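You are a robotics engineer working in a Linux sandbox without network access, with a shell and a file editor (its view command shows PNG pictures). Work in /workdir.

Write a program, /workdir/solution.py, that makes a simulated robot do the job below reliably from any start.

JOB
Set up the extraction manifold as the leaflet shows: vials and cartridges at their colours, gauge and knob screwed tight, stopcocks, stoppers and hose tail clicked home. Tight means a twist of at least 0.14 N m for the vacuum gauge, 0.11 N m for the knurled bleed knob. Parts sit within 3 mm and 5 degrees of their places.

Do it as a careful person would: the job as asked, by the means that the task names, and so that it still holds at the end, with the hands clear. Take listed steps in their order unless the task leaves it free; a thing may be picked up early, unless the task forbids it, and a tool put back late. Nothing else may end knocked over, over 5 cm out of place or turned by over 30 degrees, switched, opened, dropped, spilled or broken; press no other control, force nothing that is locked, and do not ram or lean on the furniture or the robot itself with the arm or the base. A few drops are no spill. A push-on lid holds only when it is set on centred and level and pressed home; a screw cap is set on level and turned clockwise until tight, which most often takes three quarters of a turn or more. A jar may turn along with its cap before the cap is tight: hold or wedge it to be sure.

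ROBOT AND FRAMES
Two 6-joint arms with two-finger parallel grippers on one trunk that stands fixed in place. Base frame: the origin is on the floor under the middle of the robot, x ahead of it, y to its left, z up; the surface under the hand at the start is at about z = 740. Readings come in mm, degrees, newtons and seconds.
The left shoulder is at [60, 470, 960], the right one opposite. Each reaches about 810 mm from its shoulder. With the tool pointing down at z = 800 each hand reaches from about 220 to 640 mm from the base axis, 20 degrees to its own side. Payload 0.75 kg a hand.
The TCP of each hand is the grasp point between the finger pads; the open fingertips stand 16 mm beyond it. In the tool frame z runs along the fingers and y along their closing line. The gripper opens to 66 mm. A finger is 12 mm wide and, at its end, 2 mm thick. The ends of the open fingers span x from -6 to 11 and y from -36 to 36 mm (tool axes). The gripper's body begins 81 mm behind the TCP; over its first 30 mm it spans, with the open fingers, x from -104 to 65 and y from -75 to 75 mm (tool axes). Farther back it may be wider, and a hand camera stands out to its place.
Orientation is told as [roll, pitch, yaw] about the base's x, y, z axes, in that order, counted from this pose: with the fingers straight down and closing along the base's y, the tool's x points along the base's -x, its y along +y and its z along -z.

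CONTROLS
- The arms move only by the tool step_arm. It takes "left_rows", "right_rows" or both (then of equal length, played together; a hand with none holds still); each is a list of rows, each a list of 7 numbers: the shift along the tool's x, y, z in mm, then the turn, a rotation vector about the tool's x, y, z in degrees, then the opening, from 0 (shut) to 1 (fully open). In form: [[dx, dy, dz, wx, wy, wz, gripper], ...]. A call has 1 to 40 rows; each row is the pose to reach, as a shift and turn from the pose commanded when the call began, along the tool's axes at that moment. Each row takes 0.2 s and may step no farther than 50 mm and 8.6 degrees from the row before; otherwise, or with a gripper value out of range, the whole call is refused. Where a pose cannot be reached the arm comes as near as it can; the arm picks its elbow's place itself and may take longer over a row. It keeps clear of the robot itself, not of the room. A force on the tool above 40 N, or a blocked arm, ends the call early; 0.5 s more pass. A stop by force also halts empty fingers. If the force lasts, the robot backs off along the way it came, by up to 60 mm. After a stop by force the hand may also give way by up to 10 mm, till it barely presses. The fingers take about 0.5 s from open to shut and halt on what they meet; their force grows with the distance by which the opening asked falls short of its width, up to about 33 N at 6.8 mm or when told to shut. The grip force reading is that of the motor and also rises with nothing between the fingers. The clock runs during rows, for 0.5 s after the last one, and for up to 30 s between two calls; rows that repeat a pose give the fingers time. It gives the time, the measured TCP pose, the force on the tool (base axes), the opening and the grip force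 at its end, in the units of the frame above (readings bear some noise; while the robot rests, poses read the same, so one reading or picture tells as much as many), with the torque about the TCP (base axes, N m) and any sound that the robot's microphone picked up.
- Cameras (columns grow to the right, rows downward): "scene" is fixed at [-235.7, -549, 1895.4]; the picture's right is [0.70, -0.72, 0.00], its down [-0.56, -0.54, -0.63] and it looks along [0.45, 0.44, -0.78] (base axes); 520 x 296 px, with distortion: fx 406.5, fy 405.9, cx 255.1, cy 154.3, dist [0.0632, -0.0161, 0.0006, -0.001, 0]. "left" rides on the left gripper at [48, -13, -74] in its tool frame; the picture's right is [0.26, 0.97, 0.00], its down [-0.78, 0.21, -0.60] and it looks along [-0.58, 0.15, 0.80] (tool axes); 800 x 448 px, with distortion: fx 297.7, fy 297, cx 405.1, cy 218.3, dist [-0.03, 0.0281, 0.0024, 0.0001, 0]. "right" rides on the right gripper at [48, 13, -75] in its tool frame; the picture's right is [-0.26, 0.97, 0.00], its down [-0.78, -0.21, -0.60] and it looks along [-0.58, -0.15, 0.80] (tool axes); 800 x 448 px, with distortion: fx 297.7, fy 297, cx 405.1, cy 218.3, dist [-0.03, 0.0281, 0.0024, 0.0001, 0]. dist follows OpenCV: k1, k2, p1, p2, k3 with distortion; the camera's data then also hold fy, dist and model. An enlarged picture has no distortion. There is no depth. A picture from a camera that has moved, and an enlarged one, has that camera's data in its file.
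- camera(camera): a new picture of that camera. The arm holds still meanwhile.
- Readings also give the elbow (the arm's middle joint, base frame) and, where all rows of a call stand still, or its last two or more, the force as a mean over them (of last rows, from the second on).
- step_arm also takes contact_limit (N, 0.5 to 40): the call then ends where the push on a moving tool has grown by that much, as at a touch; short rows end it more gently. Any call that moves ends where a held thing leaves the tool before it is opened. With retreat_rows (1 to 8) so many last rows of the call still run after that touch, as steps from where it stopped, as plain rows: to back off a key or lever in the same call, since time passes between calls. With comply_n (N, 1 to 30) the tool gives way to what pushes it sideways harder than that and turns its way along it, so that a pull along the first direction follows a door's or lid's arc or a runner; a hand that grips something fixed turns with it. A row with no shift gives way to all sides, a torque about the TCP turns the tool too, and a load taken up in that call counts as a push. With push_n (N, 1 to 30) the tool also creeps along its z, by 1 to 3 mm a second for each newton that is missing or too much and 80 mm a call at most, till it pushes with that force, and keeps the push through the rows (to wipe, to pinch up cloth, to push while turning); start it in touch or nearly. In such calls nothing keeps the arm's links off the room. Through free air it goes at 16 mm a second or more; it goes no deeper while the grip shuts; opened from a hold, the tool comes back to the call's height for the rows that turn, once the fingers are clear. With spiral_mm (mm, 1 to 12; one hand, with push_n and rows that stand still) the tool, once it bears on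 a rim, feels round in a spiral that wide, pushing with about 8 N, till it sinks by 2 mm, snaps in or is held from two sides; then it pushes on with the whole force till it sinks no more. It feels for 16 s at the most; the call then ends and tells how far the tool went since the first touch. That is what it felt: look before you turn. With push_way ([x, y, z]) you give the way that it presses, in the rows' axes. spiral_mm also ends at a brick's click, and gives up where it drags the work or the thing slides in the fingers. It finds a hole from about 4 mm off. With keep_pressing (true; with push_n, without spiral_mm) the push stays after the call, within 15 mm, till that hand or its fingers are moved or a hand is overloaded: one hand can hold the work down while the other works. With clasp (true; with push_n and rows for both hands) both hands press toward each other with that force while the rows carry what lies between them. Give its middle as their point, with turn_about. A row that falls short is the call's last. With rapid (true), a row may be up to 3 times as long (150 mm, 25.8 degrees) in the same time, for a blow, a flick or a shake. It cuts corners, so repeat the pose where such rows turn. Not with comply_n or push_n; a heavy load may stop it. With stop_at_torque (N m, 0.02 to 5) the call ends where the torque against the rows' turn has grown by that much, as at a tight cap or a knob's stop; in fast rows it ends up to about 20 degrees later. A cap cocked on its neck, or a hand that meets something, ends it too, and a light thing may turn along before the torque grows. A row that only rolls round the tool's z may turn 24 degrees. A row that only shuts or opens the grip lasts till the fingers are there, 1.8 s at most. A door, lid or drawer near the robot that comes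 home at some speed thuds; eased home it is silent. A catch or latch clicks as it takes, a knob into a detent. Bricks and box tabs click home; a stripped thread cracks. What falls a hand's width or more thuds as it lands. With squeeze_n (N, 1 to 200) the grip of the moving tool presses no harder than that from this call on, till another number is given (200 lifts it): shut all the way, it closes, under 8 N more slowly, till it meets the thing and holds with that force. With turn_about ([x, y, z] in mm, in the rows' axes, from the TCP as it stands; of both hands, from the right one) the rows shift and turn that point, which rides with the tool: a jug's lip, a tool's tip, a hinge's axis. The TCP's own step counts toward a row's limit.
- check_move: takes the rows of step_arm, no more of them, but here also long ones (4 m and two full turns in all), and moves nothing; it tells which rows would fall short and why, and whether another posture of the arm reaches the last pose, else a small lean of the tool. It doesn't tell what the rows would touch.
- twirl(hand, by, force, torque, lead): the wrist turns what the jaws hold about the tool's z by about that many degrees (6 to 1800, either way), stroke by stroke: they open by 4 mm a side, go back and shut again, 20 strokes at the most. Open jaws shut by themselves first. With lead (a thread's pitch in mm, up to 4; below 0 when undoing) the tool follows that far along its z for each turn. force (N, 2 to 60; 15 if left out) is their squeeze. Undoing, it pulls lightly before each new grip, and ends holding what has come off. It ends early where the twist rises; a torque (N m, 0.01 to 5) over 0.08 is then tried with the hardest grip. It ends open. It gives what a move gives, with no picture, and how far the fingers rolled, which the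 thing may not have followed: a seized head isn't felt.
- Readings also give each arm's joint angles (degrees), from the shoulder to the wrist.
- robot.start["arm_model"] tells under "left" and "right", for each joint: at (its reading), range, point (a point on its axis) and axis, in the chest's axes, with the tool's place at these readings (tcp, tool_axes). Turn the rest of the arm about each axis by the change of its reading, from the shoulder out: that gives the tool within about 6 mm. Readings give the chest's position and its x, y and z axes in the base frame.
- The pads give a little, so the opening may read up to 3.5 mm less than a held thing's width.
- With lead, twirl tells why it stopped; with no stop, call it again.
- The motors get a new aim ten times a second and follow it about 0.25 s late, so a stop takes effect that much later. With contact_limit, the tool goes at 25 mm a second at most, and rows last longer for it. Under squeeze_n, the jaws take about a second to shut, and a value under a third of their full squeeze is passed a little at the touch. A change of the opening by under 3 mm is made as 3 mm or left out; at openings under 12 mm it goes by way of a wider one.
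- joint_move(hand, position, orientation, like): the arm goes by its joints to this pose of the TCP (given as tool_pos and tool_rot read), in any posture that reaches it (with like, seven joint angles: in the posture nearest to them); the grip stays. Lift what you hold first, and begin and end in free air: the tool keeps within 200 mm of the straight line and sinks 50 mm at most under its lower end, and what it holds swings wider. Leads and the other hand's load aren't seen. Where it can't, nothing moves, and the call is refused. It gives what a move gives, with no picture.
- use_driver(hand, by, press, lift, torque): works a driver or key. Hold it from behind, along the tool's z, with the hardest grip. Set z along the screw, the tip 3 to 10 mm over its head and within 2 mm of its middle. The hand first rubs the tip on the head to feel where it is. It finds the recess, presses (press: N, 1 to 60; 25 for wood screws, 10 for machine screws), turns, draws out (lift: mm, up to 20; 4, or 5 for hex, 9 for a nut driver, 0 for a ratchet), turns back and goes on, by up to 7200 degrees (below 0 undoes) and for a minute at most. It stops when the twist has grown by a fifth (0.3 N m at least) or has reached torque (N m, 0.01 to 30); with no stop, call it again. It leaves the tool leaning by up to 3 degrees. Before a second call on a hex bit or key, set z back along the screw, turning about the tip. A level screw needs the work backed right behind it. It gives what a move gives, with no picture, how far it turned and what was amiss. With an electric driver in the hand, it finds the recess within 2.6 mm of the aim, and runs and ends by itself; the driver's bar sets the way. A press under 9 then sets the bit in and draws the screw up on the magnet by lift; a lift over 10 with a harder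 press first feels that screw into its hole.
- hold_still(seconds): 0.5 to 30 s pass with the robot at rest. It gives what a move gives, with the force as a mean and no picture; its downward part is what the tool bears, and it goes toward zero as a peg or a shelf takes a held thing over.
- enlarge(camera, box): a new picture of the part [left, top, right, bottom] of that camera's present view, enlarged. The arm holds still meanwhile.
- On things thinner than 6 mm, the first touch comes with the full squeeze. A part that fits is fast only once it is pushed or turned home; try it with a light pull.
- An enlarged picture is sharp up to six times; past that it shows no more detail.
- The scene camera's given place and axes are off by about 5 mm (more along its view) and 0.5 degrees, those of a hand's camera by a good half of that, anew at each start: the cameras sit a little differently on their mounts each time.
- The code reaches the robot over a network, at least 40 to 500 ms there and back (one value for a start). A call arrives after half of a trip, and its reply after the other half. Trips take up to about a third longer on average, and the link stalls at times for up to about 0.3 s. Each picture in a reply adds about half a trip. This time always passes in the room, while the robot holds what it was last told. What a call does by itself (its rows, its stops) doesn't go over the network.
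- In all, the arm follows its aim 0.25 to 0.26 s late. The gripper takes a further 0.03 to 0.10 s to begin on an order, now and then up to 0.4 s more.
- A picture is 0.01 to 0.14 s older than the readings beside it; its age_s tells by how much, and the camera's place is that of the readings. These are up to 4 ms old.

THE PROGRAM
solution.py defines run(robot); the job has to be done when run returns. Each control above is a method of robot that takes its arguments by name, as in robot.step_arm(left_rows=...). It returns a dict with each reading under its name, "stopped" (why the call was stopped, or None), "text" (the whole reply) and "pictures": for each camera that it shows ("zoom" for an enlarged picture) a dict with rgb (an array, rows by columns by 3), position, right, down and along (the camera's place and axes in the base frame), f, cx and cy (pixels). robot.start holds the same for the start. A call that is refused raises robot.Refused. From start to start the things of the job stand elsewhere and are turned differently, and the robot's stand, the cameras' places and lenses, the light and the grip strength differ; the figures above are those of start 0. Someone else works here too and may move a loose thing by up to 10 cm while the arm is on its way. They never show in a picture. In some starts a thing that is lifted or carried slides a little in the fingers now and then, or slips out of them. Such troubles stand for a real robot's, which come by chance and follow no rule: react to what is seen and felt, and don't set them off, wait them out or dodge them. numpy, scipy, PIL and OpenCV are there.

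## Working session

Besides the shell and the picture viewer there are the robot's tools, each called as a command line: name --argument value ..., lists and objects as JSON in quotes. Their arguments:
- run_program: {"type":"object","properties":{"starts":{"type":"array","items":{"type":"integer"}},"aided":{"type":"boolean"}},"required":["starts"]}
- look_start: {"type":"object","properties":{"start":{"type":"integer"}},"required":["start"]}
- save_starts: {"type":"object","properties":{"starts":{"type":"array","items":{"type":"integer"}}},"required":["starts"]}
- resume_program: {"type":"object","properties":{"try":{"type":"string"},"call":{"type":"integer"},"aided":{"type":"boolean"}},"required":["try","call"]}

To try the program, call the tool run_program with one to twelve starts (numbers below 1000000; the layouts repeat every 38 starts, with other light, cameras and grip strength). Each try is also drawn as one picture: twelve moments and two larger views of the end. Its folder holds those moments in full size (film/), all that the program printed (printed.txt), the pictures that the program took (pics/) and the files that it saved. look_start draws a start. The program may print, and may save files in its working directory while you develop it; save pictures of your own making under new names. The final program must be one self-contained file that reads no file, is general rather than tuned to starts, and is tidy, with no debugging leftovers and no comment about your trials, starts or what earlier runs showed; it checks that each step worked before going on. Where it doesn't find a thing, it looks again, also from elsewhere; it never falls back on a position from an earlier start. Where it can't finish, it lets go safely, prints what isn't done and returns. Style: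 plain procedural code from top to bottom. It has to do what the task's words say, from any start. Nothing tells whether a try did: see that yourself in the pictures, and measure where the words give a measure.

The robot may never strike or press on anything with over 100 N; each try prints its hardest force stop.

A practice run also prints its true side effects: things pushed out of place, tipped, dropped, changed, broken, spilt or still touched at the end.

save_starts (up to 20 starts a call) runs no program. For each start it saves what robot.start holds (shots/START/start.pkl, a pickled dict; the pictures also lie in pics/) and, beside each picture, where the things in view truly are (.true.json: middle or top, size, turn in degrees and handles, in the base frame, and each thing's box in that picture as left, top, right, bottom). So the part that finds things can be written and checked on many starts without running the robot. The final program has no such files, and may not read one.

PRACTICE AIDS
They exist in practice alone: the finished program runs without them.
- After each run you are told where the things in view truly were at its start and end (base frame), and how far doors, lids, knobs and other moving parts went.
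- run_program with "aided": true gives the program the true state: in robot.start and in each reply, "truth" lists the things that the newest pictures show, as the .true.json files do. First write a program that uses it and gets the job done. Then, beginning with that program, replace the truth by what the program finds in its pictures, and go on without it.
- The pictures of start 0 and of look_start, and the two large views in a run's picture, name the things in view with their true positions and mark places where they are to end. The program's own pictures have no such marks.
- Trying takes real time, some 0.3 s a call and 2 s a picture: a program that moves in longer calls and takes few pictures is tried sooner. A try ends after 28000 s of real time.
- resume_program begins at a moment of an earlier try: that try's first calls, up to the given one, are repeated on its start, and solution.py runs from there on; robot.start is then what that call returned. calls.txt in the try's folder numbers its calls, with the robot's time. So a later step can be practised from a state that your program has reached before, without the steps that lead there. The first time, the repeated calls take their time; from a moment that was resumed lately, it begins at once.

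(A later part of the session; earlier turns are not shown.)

```bash
cd /workdir; cat src/75_grips.py; cat src/65_room.py
```

```text
# ------------------------------------------------------------------ choosing grips

# Where each thing can be held: a round piece's radius, and its lower and upper end.
HOLDS = {"carrier": [(9, 58, 94)], "cover": [(11.9, 40, 61.5)], "vial": [(14.1, 50, 92)], "cartridge": [(11.1, 22, 78)],
         "stopcock": [(6, 8, 37.5)], "stopper": [(6.5, 8, 24.5)], "hose tail": [(8, .5, 14), (5, 20, 38)],
         "knob": [(12.9, 12.5, 23), (8.9, 0, 12)], "gauge": [(22, 15.6, 36), (8, 0, 15.6)]}
AZIMUTHS = pose(about(2, np.arange(24) * 15 * DEG))
SET_DOWN = {"vial": ["upright", "lying"], "cartridge": ["lying"], "stopcock": ["lying"], "stopper": ["lying"],
            "gauge": ["upright", "lying"], "knob": ["upright", "lying"], "hose tail": ["upright", "leaning"]}
KEYED = ("stopcock", "cover", "carrier")
FINGERTIP, PAD_MIDDLE = 16.5, 1.8
CLOSED_BLADE = np.array([(x, z) for z in np.arange(FINGERTIP, -40, -2.5)
                         for x in np.linspace(-2.7 - .34 * (FINGERTIP - z), 7.2 + .2 * (FINGERTIP - z), 5 + int((FINGERTIP - z) / 6))])


def pad_length(G, low, high):
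    """How long a stretch of a piece's axis lies between the pads when the thing has the pose G in the tool's frame."""
    x, _, z = apply(G, np.arange(low + .25, high, .5)[:, None] * EZ).T
    return .5 * ((z < FINGERTIP - .5) & (z > -12) & (x > -2.7 - .2 * (FINGERTIP - z)) & (x < 7.2 + .15 * (FINGERTIP - z))).sum()


def grips_for(kind):
    """The ways to hold a kind of thing: its poses in the tool's frame, by grip and azimuth, with their costs."""
    name = family(kind)
    if name in S.grips:
        return S.grips[name]
    found = []
    for radius, low, high in HOLDS[name]:
        wider = Record(T=np.eye(4), shape=[p for p in SHAPES[kind] if p.solid and abs(p.points[:, :2]).max() > radius + .6])
        sweep = [side * (radius + wider_by) for side in (-1, 1) for wider_by in (.5, 3.5, 6.5)]
        balls = np.vstack([hand_balls(2 * radius + 1), *[np.insert(CLOSED_BLADE, [1, 2], [y, 0], 1) for y in sweep]])
        azimuths = AZIMUTHS if name in KEYED else AZIMUTHS[:1]
        for tilt in np.arange(-6, 7) * 10 if kind in PLATES else np.arange(-15, 19) * 10:
            alike = []
            for depth in (1.5, 4, 8, 14) if abs(tilt % 180 - 90) < 70 else (8,):
                for height in np.linspace(low + 3, high - 3, 2 + int(min(high - low, 36) / 7)):
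                    G = shift(PAD_MIDDLE, 0, FINGERTIP - depth) @ pose(about(1, np.pi + tilt * DEG)) @ shift(0, 0, -height)
                    length = pad_length(G, low, high)
                    palm = apply(G, [[0, 0, 0], [0, 0, HEIGHT[kind]]])[:, 2].min()
                    if length >= 6 and palm > -62 and all(norm(G[:3, 3] - other[:3, 3]) > 3 for other in alike):
                        alike.append(G)
                        room = clearance(apply(inv(G @ azimuths), balls[:, :3]), balls[:, 3], [wider] * bool(wider.shape), -1e3)
                        cost = 14 / length + 1.2 / (depth * abs(np.cos(tilt * DEG)) * .5 + depth * .5 + 1)
                        cost += (radius < HOLDS[name][0][0]) * (5 if name == "hose tail" else 1)
                        cost = np.where(room > 1.2, cost + (name == "stopcock") * np.maximum(3 - room, 0), np.inf)
                        if np.isfinite(cost).any():
                            found.append((G @ AZIMUTHS, cost + np.zeros(24), radius, tilt, height))
    S.grips[name] = Record(**dict(zip(("G", "cost", "radius", "tilt", "height"), map(np.array, zip(*found)))))
    return S.grips[name]


def opening_for(radius):
    return min(FULL_OPENING, 2 * (radius + (4 if S.cramped else 7)))


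def stand_off(kind, G):
    """How far the hand must draw back from a grip to be clear of the thing."""
    ends = apply(G, [[0, 0, 0], [0, 0, HEIGHT[kind]]])[..., 2].min(-1)
    return np.clip(FINGERTIP + 12 + HOLDS[family(kind)][0][0] * np.hypot(G[..., 0, 2], G[..., 1, 2]) - ends, 32, 100)


def rate_tools(hand, T, back, opening, lift, but):
    """Costs of tool poses T (n x 4 x 4) that the hand must reach from so far back and from above; inf where it can't."""
    cost, balls, slack = np.full(len(T), np.inf), hand_balls(opening), 1. * S.cramped
    good = np.flatnonzero((balls[:, :3] @ T[:, 2, :3].T + T[:, 2, 3] - balls[:, 3:] * 1.15).min(0) > TABLE + .2 - slack)
    good = good[leeway(backward(hand, T[good])) > 0]
    T, back = T[good], np.broadcast_to(back, len(cost))[good]
    q = joints_for(hand, np.stack([T, T @ pose(p=-back[:, None] * EZ), shift(0, 0, lift) @ T]))
    free = leeway(q).min(0)
    keep = (free > 3 * DEG) & (abs(q - q[0]).max((0, 2)) < 50 * DEG)
    good, q, free = good[keep], q[:, keep], free[keep]
    if len(good):
        fingers, body = room_at(hand, q[0], but, opening, False, True)
        keep = (fingers > -slack) & (body > 3 - slack)
        good, q, free, fingers, body = good[keep], q[:, keep], free[keep], fingers[keep], body[keep]
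    if len(good):
        away = np.minimum(*[np.minimum(*room_at(hand, stop, but, opening, False, True)) for stop in q[1:]])
        stretch = np.maximum(45 * DEG - q[:, :, 2].min(0), 0) / (13 * DEG)
        cost[good] = np.where(away > 3 - 2 * slack, 3 / (fingers + 2) + 10 / (body + 1) + 8 / (abs(away) + 1) + stretch ** 2
                              + (np.maximum(14 * DEG - free, 0) / (8 * DEG)) ** 2 + (q[0, :, 3] / 2) ** 2, np.inf)
    return cost


def rate_grips(thing, poses, hand, allowed, lift=25.):
    """Costs (pose, grip, azimuth) of a hand's having the thing at the poses, with those grips that are allowed."""
    grips = grips_for(thing.kind)
    cost = np.full((len(poses), *grips.cost.shape), np.inf)
    for radius in set(grips.radius):
        chosen = np.broadcast_to(allowed, grips.cost.shape) & (grips.radius == radius)[:, None]
        tools, back = inv(grips.G[chosen]), stand_off(thing.kind, grips.G[chosen])
        cost[:, chosen] = [rate_tools(hand, T @ tools, back, opening_for(radius), lift, [thing]) for T in poses]
    return cost


def staleness(thing, hand, G):
    """A cost for grips that are like those which have been tried in vain."""
    return sum(2 * np.exp(-(norm(gap(grip, G)[..., 3:]) / .4) ** 2) for tried, grip in thing.tried if tried == hand)


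def place_on(plate, at, sunk, lift=25., mode=None, cost=0.):
    """A place for a thing: its pose on a plate (None: in the base frame), how deep it goes in, and from how high."""
    return Record(plate=plate, at=at, sunk=sunk, lift=lift, mode=mode, cost=cost)


def pose_at(place):
    return place.plate.T @ place.at if place.plate else place.at


def free_holes(thing):
    """The places for a thing in those holes of the tray that are empty."""
    tray = known("tray")[0]
    holes = [place_on(tray, shift(x, y, TRAY_TOP) @ mode.T, mode.sunk, 25, mode)
             for mode in RESTS[thing.kind] if mode.sunk for x, y in TRAY_HOLES]
    others = [t for t in S.things if t.kind in RESTS and t is not thing]
    holes = [hole for hole in holes if not any(within(t, pose_at(hole)[:2, 3], 12) for t in others)]
    return sorted(holes, key=lambda hole: norm(pose_at(hole)[:3, 3] - SHOULDER["left"]))


def free_spots(thing, count):
    """Some places for a thing on bare spots of the table and the tray."""
    spots = S.random.uniform(*BENCH, (6000, 2))
    ring = spots[:, None] + np.r_[[[0, 0]], CIRCLE[::3], CIRCLE[::6] / 2] * (HEIGHT[thing.kind] / 2 + 16)
    tray = known("tray")[0]
    on_tray = within(tray, ring, -2).all(1)
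    floor = np.where(on_tray, tray.T[2, 3] + TRAY_TOP, TABLE)
    level_ground = look_up(S.table_top, (spots[:, None] + CIRCLE[::4] * (HEIGHT[thing.kind] / 2 + 30) - BENCH[0]) / 4, 0).all(1)
    X = np.concatenate([ring, np.broadcast_to(floor[:, None, None] + 5, (*ring.shape[:2], 1))], 2)
    room = clearance(X, 0, obstacles(thing), 0)
    apart = np.max([norm(spots - SHOULDER[h][:2]) for h in HANDS], 0)
    good = np.flatnonzero((on_tray | level_ground) & (room > 4))
    good = good[np.argsort(apart[good] + S.random.uniform(0, 160, len(good)))[:count]]
    modes = [m for m in RESTS[thing.kind] if m.name in SET_DOWN[family(thing.kind)]]
    return [place_on(None, level(*spots[k], floor[k], S.random.uniform(0, 2 * np.pi)) @ mode.T, 0, 25, mode,
                     (mode.name != "upright") * 2 + on_tray[k] * 1.5)
            for k in good for mode in [modes[S.random.integers(len(modes))]]]


def plan(thing, goal):
    """The next move on a thing's way to its goal; if there is none, with the fingers opened less and less room to spare."""
    for S.cramped in (False, True):
        move = best_move(thing, goal)
        if move:
            return move
    return None


def best_move(thing, goal):
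    """The hand, its grip, and the place to take a thing to next."""
    grips, keyed = grips_for(thing.kind), thing.kind in KEYED
    tilt = grips.tilt[:, None]
    setting = np.where(abs(tilt) <= 70, (tilt / 45) ** 2 + .5 * (tilt < 0), np.inf)
    blind = 2.5 * (thing.kind == "stopcock") * (apply(grips.G, [0, -12, 18])[..., 0] < 5)  # the camera can't see the handle

    def any_way_round(cost):
        return cost if keyed else cost.min(-1, keepdims=True)

    taking = {h: grips.cost + rate_grips(thing, thing.T[None], h, np.isfinite(grips.cost))[0] + staleness(thing, h, grips.G) for h in HANDS}
    placing = {h: setting + blind + any_way_round(rate_grips(thing, pose_at(goal)[None], h, np.isfinite(setting), goal.lift)[0])
               for h in HANDS}
    moves = [(cost.min(), h, cost, goal) for h in HANDS for cost in [taking[h] + placing[h]]]
    if not all(np.isfinite(list(costs.values())).any() for costs in (taking, placing)):
        note("no grip", thing.kind, np.min(list(taking.values())), np.min(list(placing.values())))
        return None

    def by_way_of(stops):
        poses = np.array([pose_at(stop) for stop in stops])
        tools = {h: rate_grips(thing, poses, h, np.isfinite(np.minimum(taking[h], placing[h])).any(1, keepdims=True)) for h in HANDS}
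        for k, stop in enumerate(stops):
            for a in range(24 if keyed and stop.plate else 1):
                there = {h: np.roll(tools[h][k], a, -1) for h in HANDS}
                onward = min(30 + norm(poses[k, :2, 3] - pose_at(goal)[:2, 3]) / 50, *[(grips.cost + placing[h] + there[h]).min() for h in HANDS])
                for h in HANDS:
                    cost = taking[h] + any_way_round(there[h]) + (setting if stop.plate else 0)
                    yield cost.min() + stop.cost + onward + 1, h, cost, Record(**{**vars(stop), "at": stop.at @ AZIMUTHS[a]})

    for worth, count in ((9, 0), (16, 20), (24, 60)) if thing.kind in RESTS else ():
        if min(m[0] for m in moves) > worth:
            stops = free_spots(thing, count) if count else free_holes(thing)[:3] + [Record(**{**vars(goal), "cost": 2})] * keyed
            moves += by_way_of(stops) if stops else []
    total, hand, cost, place = min(moves, key=lambda m: m[0])
    if not np.isfinite(total):
        return None
    k, a = np.unravel_index(cost.argmin(), cost.shape)
    note("plan", thing.kind, hand, "tilt", grips.tilt[k], "height", grips.height[k], "grip", grips.cost[k, a], "take", taking[hand][k, a], "total", total,
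         "direct", min(m[0] for m in moves[:2]), place is not goal and (place.mode and place.mode.name, pose_at(place)[:3, 3].round()))
    return Record(hand=hand, G=grips.G[k, a], radius=grips.radius[k], place=place)


# ------------------------------------------------------------------ keeping clear

FAR, TIP_BALLS = 60., 64
HAND_BODY = np.array([*[(x, y, -97, 17) for x in (-14, 18) for y in range(-60, 61, 20)],
                      *[(x, y, z, 19) for x in (-45, -68, -91) for y in (-10, 10) for z in (-100, -130)],
                      (48, -13, -82, 17), (48, 13, -82, 17), (30, 0, -110, 22),
                      (0, 0, -130, 42), (0, 0, -165, 42), (0, 0, -200, 38)], float)
STAND = Record(T=np.eye(4), shape=[block(600, 1400, 0, 835, (-115, 0)),
                                   *[block(300, 200, 835, 915, (10, y)) for y in (-470, 470)],
                                   *[drum(None, (70, 915), (70, 1000), at=(60, y)) for y in (-470, 470)]])
WALL = Record(T=np.eye(4), shape=[block(200, 3000, 0, 1300, (980, 0))])


@lru_cache(64)
def hand_balls(width):
    """Balls (x, y, z, radius) that cover the gripper, in the tool's frame."""
    balls = []
    for z in (16.5, 11, 4, -4, -13, -24, -36, -46, -57, -68, -79):
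        x0, x1, y0, y1 = (np.interp(-z, [-16.5, 38, 46, 57, 68, 80], sizes) for sizes in (
            [-2.7, -21.3, -24, -26, -28, -28], [7.2, 18, 26, 34, 28, 26], [0, 5, 6, 6, 6, 6], [1.7, 25.7, 28, 31, 33, 33]))
        section = lattice(x1 - x0, y1 - y0, 3 if z > -10 else 4, 2, ((x0 + x1) / 2, (width + y0 + y1) / 2))
        balls += [(x, side * y, z, 0) for x, y in section for side in (-1, 1)]
    return np.vstack([balls, HAND_BODY])


def thing_balls(thing):
    """Balls that cover a thing, in its own frame."""
    balls = []
    for p in thing.shape:
        if p.solid and p.round:
            radius = min(p.half[0], p.half[2] + 3)
            rim = CIRCLE[::6] * (p.half[0] - radius) if p.half[0] > radius + 1 else np.zeros((1, 2))
            balls += [(*(p.middle[:2] + at), z, radius) for at in rim for z in np.linspace(p.low, p.high, 2 + int(p.half[2] / 8))]
        elif p.solid:
            outline = lattice(*2 * p.half[:2], *(2 + p.half[:2] // 8).astype(int), p.middle[:2], rim=True)
            balls += [(*at, z, 0) for at in outline for z in (p.low, p.high)]
    return np.array(balls)


def distance_to(thing, X):
    """Signed distance from points (n x 3) to a thing."""
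    X = apply(inv(thing.T), X).astype(np.float32)
    least = np.full(len(X), 1e3, np.float32)
    for p in thing.shape:
        if p.solid:
            x, y, z = abs(X - p.middle.astype(np.float32)).T
            if p.round:
                flat = np.hypot(x, y) - p.half[0]
            else:
                x, y = x - p.half[0], y - p.half[1]
                flat = np.hypot(x.clip(0), y.clip(0)) + np.maximum(x, y).clip(None, 0)
            z = z - p.half[2]
            least = np.minimum(least, np.hypot(flat.clip(0), z.clip(0)) + np.maximum(flat, z).clip(None, 0))
    return least


def bounds(thing):
    least, most = np.min([p.least for p in thing.shape], 0), np.max([p.most for p in thing.shape], 0)
    middle, half = apply(thing.T, (least + most) / 2), abs(thing.T[:3, :3]) @ (most - least) / 2
    return middle - half, middle + half


def clearance(X, radii, things, floor=TABLE):
    """For each set of balls (n x m x 3), its least distance from the things and the table, up to FAR."""
    radii = np.broadcast_to(np.float32(radii), X.shape[1])
    X = np.ascontiguousarray(np.moveaxis(X, 2, 0), np.float32)
    lowest, highest = (X - radii).min(2).T, (X + radii).max(2).T
    least = np.minimum(lowest[:, 2] - floor, FAR)
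    for thing in things:
        low, high = np.float32(bounds(thing))
        sets = np.flatnonzero(np.maximum(low - highest, lowest - high).max(1) < least)
        Y = X[:, sets]
        apart = (abs(Y - (low + high)[:, None, None] / 2) - (high - low)[:, None, None] / 2).max(0) - radii
        near = apart < least[sets, None]
        if near.any():
            apart[~near] = FAR
            apart[near] = distance_to(thing, Y[:, near].T) - radii[near.nonzero()[1]]
            least[sets] = np.minimum(least[sets], apart.min(1))
    return least


def obstacles(*but):
    held = [h.thing for h in S.held.values() if h]
    return [t for t in [STAND, WALL, *S.unknown, *S.things] if not any(t is b for b in [*but, *held])]


def arm_balls(hand, q, width=None, laden=True):
    """Balls that cover the forearm, the hand and what it holds: their middles (n x m x 3) and radii."""
    balls = hand_balls(S.width[hand] if width is None else width)
    held = S.held[hand]
    if held and laden:
        own = thing_balls(held.thing)
        balls = np.vstack([balls, np.c_[apply(held.grip, own[:, :3]), own[:, 3]]])
    points, _, T = chain(hand, q + joint_errors(hand, q))
    share = np.linspace(0, .85, 6)[:, None]
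    forearm = points[:, 2:3] * (1 - share) + points[:, 3:4] * share
    return np.concatenate([apply(T, balls[:, :3]), forearm], 1), np.r_[balls[:, 3], np.full(6, 36.)]


def room_at(hand, q, but=(), width=None, laden=True, split=False):
    """How much room the arm has at each of the joint angles q (n x 6); if split, the fingertips and the rest."""
    X, radii = arm_balls(hand, q, width, laden)
    things = obstacles(*but)
    tips, room = clearance(X[:, :TIP_BALLS], 0, things), clearance(X[:, TIP_BALLS:], radii[TIP_BALLS:], things)
    X, radii = X[:, ::4], radii[::4]
    points = chain(hand, q)[0]
    upper, offset = (points[:, 2] - points[:, 1])[:, None], X[:, :-2] - points[:, 1:2]
    share = np.clip(dot(offset, upper) / dot(upper, upper), 0, 1)[..., None]
    room = np.minimum(room, (norm(offset - share * upper) - radii[:-2]).min(1) - 45)
    Y, others = arm_balls(OTHER[hand], S.q[OTHER[hand]][None])
    Y, others = Y[0, ::5], others[::5]
    if not split and (np.maximum(Y.min(0) - X.max((0, 1)), X.min((0, 1)) - Y.max(0)) < 200).all():
        apart = np.sqrt(np.maximum(dot(X, X)[..., None] + dot(Y, Y) - 2 * X @ Y.T, 0)) - radii[:, None] - others
        room = np.minimum(room, apart.min((1, 2)) - 40)
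    return (tips, room) if split else np.minimum(tips, room)


def raised(hand, q, height):
    """Joint angles with the tool up to so much higher, drawn in toward the shoulder where it must be."""
    T = forward(hand, q)
    inward = unit((SHOULDER[hand] - T[:3, 3]) * [1, 1, 0])
    for up, back in ((1, 0), (1, .3), (1, .6), (.6, .6), (.3, .6)):
        higher = backward(hand, shift(*height * (up * EZ + back * inward)) @ T)
        if leeway(higher) > 0:
            return higher
    return q


def find_way(hand, goal, width, margin=22.):
    """Waypoints through free air from where the arm is to the goal."""
    start = S.q[hand]
    ends = room_at(hand, np.array([start, goal]), width=width)
    tips = true_tool(hand, np.array([start, goal]))[:, :3, 3]
    cruising = TABLE + (0 if S.held[hand] else 130)  # an empty hand passes over all that may have been moved

    def free(a, b):
        q = np.linspace(a, b, 3 + int(abs(b - a) @ [20, 20, 16, 9, 9, 5]))
        path = true_tool(hand, q)[:, None, :3, 3]
        if (path[:, 0, 2] < np.minimum(cruising, (tips[:, 2] - 20 + norm((path - tips)[..., :2])).min(1))).any():
            return False
        return (room_at(hand, q, width=width) >= np.minimum(margin, (ends - 2.5 + .2 * norm(path - tips)).min(1))).all()

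    if free(start, goal):
        return [goal]
    for height in (50, 110, 180, 260):
        first, last = raised(hand, start, height), raised(hand, goal, height)
        for way in ([start, first, goal], [start, last, goal], [start, first, last, goal]):
            if all(free(a, b) for a, b in zip(way[:-1], way[1:])):
                return way[1:]
    trees = [[[start]], [[goal]]]
    for turn_number in range(400):
        tree, other = trees[turn_number % 2], trees[1 - turn_number % 2]
        lure = np.clip((start + goal) / 2 + S.random.normal(size=6) * [.5, .5, .4, .5, .5, .9] - [0, .3, 0, 0, 0, 0], JOINT_LOW, JOINT_HIGH)
        branch = min(tree, key=lambda b: norm(b[-1] - lure))
        step = branch[-1] + (lure - branch[-1]) * min(1, S.random.uniform(.15, .8) / norm(lure - branch[-1]))
        if free(branch[-1], step):
            tree.append(branch + [step])
            meeting = min(other, key=lambda b: norm(b[-1] - step))
            if free(step, meeting[-1]):
                way = tree[-1] + meeting[::-1]
                return (way[::-1] if turn_number % 2 else way)[1:]
    raise Trouble(f"no free way for the {hand} arm")


def travel(hand, goal, opening=None, **pace):
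    if leeway(goal) < -3 * DEG:
        raise Trouble(f"out of the {hand} arm's reach")
    resync(hand)
    reply = follow(hand, np.array(find_way(hand, goal, max(S.width[hand], opening or 0))), opening=opening, **pace)
    if reply["stopped"]:
        raise Trouble(f"the {hand} arm was stopped on its way: {reply['stopped']}")
```

```bash
cd /workdir; cat src/90_job.py
```

```text
# ------------------------------------------------------------------ when things go otherwise

def seek_nearby(view, plate):
    """Seeks a plate round its last place and makes sure of it in a closer view; tells whether it was found."""
    on_chamber = plate.kind in SEAT_HEIGHTS and within(known("chamber")[0], plate.T[:2, 3], 40)
    for height in [TABLE + SEAT_HEIGHTS[plate.kind], TABLE] if on_chamber else [TABLE]:
        fit = seek_plate(plate.kind, view, plate.T[:2, 3] + [[-150], [150]], height)
        if fit:
            T = level(*fit.T[:2, 3], height, yaw_of(fit.T))
            for closer in close_views(apply(T @ inv(plate.T), middle_of(plate)), 1, 1.3, S.things, (220, 280)):
                fit = fit_plate([closer], plate, T, 10)
                if fit.there:
                    move_plate(plate, fit.T)
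                    plate.stay = Record(height=height)
                    return True
    return False


def relocate(plate):
    """Finds a plate anew near where it was; tells whether it has moved."""
    before = plate.T
    for attempt in range(6):
        point = middle_of(plate) + np.r_[S.random.normal(0, 15 * attempt, 2), 0]
        for view in close_views(point, 1, 1, S.things, (250 + 25 * attempt, 330 + 25 * attempt), 15):
            if refit_plate([view], plate, 10 if plate.kind == "chamber" else 3) or refit_plate([view], plate, 16) or seek_nearby(view, plate):
                return norm(gap(before, plate.T) * [1, 1, 1, 100, 100, 100]) > 4
    raise Trouble(f"the {plate.kind} is nowhere to be seen")


def pin_down(hand, chamber):
    """Measures the chamber's pose from three sides, since one view may take the inner edge of a glass wall for the outer."""
    for _ in range(3):
        views = overlook(hand, [apply(chamber.T, [x, 0, 0])[:2] for x in (70, 10, 40)])
        if views and refit_plate(views, chamber, 10):
            return
        relocate(chamber)


def plate_under(thing):
    kinds = ["chamber"] if thing.kind in PLATES else PLATES
    under = [t for t in S.things if t.kind in kinds and t.T[2, 3] < thing.T[2, 3] - 2 and within(t, thing.T[:2, 3], 0)]
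    return max(under, key=lambda t: t.T[2, 3], default=None)


def look_again(thing, with_plate):
    """Looks closely where a thing should be, and seeks it if it isn't there; if asked, at the plate under it first."""
    plate = plate_under(thing)
    if plate and with_plate:
        relocate(plate)
    if thing.kind in PLATES:
        relocate(thing)
        return
    fit = inspect(thing.kind, middle_of(thing), True, thing)
    if not fit and plate and not with_plate and relocate(plate):
        fit = inspect(thing.kind, middle_of(thing), True, thing)
    if fit:
        take_fit(thing, fit)
        thing.sure = True
    else:
        S.things = [t for t in S.things if t is not thing]
        search(middle_of(thing))


def dropped_into(place, thing):
    """The pose that a thing takes when it settles in a place that it is nearly in."""
    seat = pose_at(place)
    return pose(swing(thing.T[:3, 2], seat[:3, 2]) @ thing.T[:3, :3], seat[:3, 3])


def lay(hand, place):
    """Lets go of the held thing, which has been put in its place."""
    thing = S.held[hand].thing
    let_go(hand)
    thing.tried, thing.handle_seen, thing.tamped = [], False, 0
    thing.T, thing.mode, thing.sure = dropped_into(place, thing), place.mode, False
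    if thing.kind in PLATES:
        thing.T, thing.stay = pose_at(place), Record(height=TABLE + SEAT_HEIGHTS[thing.kind] * bool(place.plate))


def any_stance(hand, place):
    """Places over the same spot for the held thing as it sits in a hand that points downward."""
    held, floor = S.held[hand], TABLE + TRAY_TOP * within(known("tray")[0], pose_at(place)[:2, 3], 0)
    for tilt in (0, 25, -25):
        R = pose(about(2, S.random.uniform(-1.5, 1.5)) @ about(1, tilt * DEG) @ TOOL_DOWN)
        lowest = apply(R @ held.grip, np.vstack([p.points for p in held.thing.shape]))[:, 2].min()
        fall = max(0, lowest + 2 - apply(R, hand_balls(FULL_OPENING)[:, :3])[:, 2].min())
        middle = apply(R @ held.grip, EZ * HEIGHT[held.thing.kind] / 2)
        yield place_on(None, shift(*pose_at(place)[:2, 3] - middle[:2], floor + fall - lowest) @ R @ held.grip, 0, cost=15 + fall)


def set_aside(hand):
    """Puts the held thing down wherever the hand can."""
    thing = S.held[hand].thing
    if thing.kind in PLATES:
        places = [place_on(None, thing.origin, 0)]
    else:
        spots = free_spots(thing, 40)
        places = free_holes(thing) + spots + [place for spot in spots[::4] for place in any_stance(hand, spot)]
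    place = min(places, key=lambda p: rate_turns(hand, p)[1].min() + p.cost)
    put(hand, place)
    lay(hand, place)


def withdraw(hand):
    """Backs a hand out of whatever it may be touching."""
    ease(hand)
    held = S.held[hand]
    if held and not gripping(hand, held.radius):
        S.held[hand], S.load[hand] = None, 0.
        if norm((held.thing.T - pose_at(held.place))[:3, 3]) < 15:
            held.thing.T = dropped_into(held.place, held.thing)
    if not S.held[hand] and S.opening[hand] == 0:
        set_fingers(hand, min(FULL_OPENING, S.width[hand] + 14))
    ways = np.array([shift(0, 0, 20) @ tool(hand), tool(hand) @ shift(0, 0, -30)][:1 if S.held[hand] else 2])
    q = joints_for(hand, ways)
    q = q[leeway(q) > -3 * DEG]
    if len(q) and room_at(hand, S.q[hand][None])[0] < 15:
        follow(hand, q[room_at(hand, q).argmax()][None], 7, learn=False)
    resync(hand)


# ------------------------------------------------------------------ the job

SEAT_HEIGHTS = {"carrier": 8., "cover": 91.}
CARRIER_FLOOR = 4.


def seats():
    """For each step of the leaflet, the kinds of things that it takes and their places."""
    chamber, carrier, cover = (known(kind)[0] for kind in ("chamber", "carrier", "cover"))
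    return [[("hose tail", place_on(chamber, shift(*STUDS["hose tail"], BLOCK_TOP), 9.6))],
            [(kind, place_on(chamber, shift(*STUDS[kind], BLOCK_TOP + thread.turns * thread.pitch), 10.9 - thread.turns * thread.pitch, 22))
             for kind, thread in THREADS.items()],
            [("carrier", place_on(chamber, shift(0, 0, SEAT_HEIGHTS["carrier"]), RIM - SEAT_HEIGHTS["carrier"], 128))],
            [(colour + " vial", place_on(carrier, shift(*at, CARRIER_FLOOR), CARRIER_TOP - CARRIER_FLOOR, 122)) for colour, at in PORTS.items()],
            [("cover", place_on(chamber, shift(0, 0, SEAT_HEIGHTS["cover"]), RIM - SEAT_HEIGHTS["cover"], 44))],
            [("stopper", place_on(cover, shift(*at, PORT_TOP - 8), 8)) for at in SPARE_PORTS],
            [("stopcock", place_on(cover, shift(*at, PORT_TOP - 8), 8)) for at in PORTS.values()],
            [(colour + " cartridge", place_on(cover, shift(*at, PORT_TOP + 20), 10)) for colour, at in PORTS.items()]]


def in_place(thing, goal):
    off = gap(pose_at(goal), thing.T)
    note("  off", thing.kind, off * [1, 1, 1, 57, 57, 57])
    if thing.turned > 90 * DEG:
        return norm(off[:2]) < 9 and thing.T[2, 2] > .9
    if thing.kind in THREADS:
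        off[2] -= np.clip(off[2], goal.sunk - 10.9, 0)
    if thing.kind in SNAPPING:
        off[2] -= np.clip(off[2], 0, 1.5)
    if thing.kind == "hose tail":  # it can stand no nearer than 11 mm beside its stud
        return norm(off[:2]) < 8 and abs(off[2]) < 3 and norm(off[3:5]) < 14 * DEG
    if thing.kind == "cover":  # it can't lie level at this height but with its plug in the chamber
        return norm(off[:2]) < 7 and abs(off[2]) < 3 and norm(off[3:5]) < 1.5 * DEG and abs(off[5]) < 4 * DEG
    near, level_enough = (1.9, 2 * DEG) if thing.kind == "carrier" else (2.6, 6 * DEG)
    facing = thing.kind not in KEYED or abs(off[5]) < min(level_enough, 3.5 * DEG)
    return norm(off[:2]) < near and abs(off[2]) < 3 and norm(off[3:5]) < level_enough and facing


def next_thing(kind, goal):
    """The thing of this kind to go on with: one that is already at the goal or on its way, else the handiest."""
    if not any(not t.home for t in known(kind)):
        search()
    loose = [t for t in known(kind) if not t.home]
    if not loose:
        raise Trouble(f"no {kind} is to be found")
    return min(loose, key=lambda t: (norm(t.T[:3, 3] - pose_at(goal)[:3, 3]) > 15, len(t.tried), -t.T[2, 2] // .5))


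def carry(thing, goal):
    """Takes a thing one move nearer to its goal; tells whether it is now there."""
    kind, move = thing.kind, plan(thing, goal)
    if not move:
        pushed = lies_loose(thing) and shove(thing)
        if pushed and pushed is not thing:
            look_again(pushed, False)
        raise Trouble(f"there is no grip for the {kind}")
    hand, final = move.hand, move.place is goal
    if kind in PLATES:
        if thing.stay.height == TABLE:
            thing.origin = thing.T
        pin_down(hand, goal.plate)
    take(thing, move)
    put(hand, move.place)
    if final and (kind in SNAPPING and (kind != "stopcock" or thing.handle_seen) or last_click() == "pop"):
        set_fingers(hand, 0, squeeze_n=200)
        press(hand, S.held[hand].grip[:3, 3], (14, 19, 23, 27))
    lay(hand, move.place)
    thing.fast = final and kind in SNAPPING and last_click() == "snap"
    if not refit(hand, thing) and not thing.fast:
        raise Trouble(f"the {kind} has not stayed where it was put")
    if final and (kind == "carrier" or not in_place(thing, goal)):
        seen = thing.T
        refit_plate([take_view(hand, corners(goal.plate), 1)], goal.plate, 1.5 if kind in PLATES else 3)
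        thing.T = seen
        if not in_place(thing, goal) and not thing.fast:
            raise Trouble(f"the {kind} does not sit in its place")
    return final


def advance(thing, goal):
    """Does the next thing that a part or plate needs; tells whether it is now in its place and fast."""
    kind = thing.kind
    if not thing.fast:
        if kind in RESTS and not thing.sure and (kind == "stopcock" and not thing.handle_seen or thing.T[2, 2] < .9):
            look_again(thing, False)
            return False
        loosened = family(kind) == "cartridge" and last_click() == "pop"
        if (loosened or thing.tamped == 2 or not in_place(thing, goal)) and not carry(thing, goal):
            return False
    if kind in SNAPPING and not thing.fast:
        if kind == "stopcock" and not thing.handle_seen and not thing.sure:
            return False
        thing.T, thing.tamped = dropped_into(goal, thing), thing.tamped + 1
        tamp(thing)
        thing.fast = last_click() == "snap"
        if not thing.fast:
            raise Trouble(f"the {kind} has not clicked home")
    if family(kind) == "cartridge" and last_click() == "pop":
        raise Trouble(f"the stopcock under the {kind} has come loose")
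    if kind in THREADS:
        screw(thing)
        relocate(goal.plate)
    return True


def deliver(kind, goal):
    """Gets a thing of this kind into its place, by as many moves and new attempts as it takes."""
    troubles, doubted, S.heard = 0, None, ""
    for _ in range(40):
        thing = None
        try:
            for hand in HANDS:
                if S.held[hand]:
                    set_aside(hand)
            if doubted:
                doubted, lost = None, doubted
                look_again(lost, True)
            thing = next_thing(kind, goal)
            S.tag = kind
            if advance(thing, goal):
                thing.home = goal
                note("DONE", kind)
                return
        except Trouble:
            note("!!", sys.exc_info()[1])
            troubles += 1
            if troubles > 9:
                raise
            doubted = thing or doubted
            for hand in HANDS:
                if not parked(hand):
                    withdraw(hand)
    raise Trouble(f"the {kind} could not be brought to its place")


def far_first(step):
    return sorted(step, key=lambda seat: -min(norm(pose_at(seat[1])[:3, 3] - SHOULDER[hand]) for hand in HANDS))


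def clear_hands():
    for hand in HANDS:
        for action in (withdraw, set_aside, let_go, park):
            try:
                if S.held[hand] or action in (withdraw, park):
                    action(hand)
            except Trouble as trouble:
                print(trouble)


def do_steps(undone):
    """Takes the leaflet's steps in their order, and strikes off what is done."""
    steps = seats()
    undone[:] = [kind for step in steps for kind, _ in step]
    slide_chamber(list(STUDS.values()), [EASY_REACH[kind] for kind in STUDS], False)
    for step in steps:
        if step[0][0] == "carrier":
            slide_chamber(list(PORTS.values()), EASY_REACH["port"], True)
        for kind, goal in far_first(step):
            deliver(kind, goal)
            undone.remove(kind)


def run(robot):
    undone = ["all steps"]
    try:
        begin(robot)
        survey()
        do_steps(undone)
        print("The manifold is set up.")
    except Trouble as trouble:
        print(f"Stopped: {trouble}. Not done: {', '.join(undone)}.")
    clear_hands()
```

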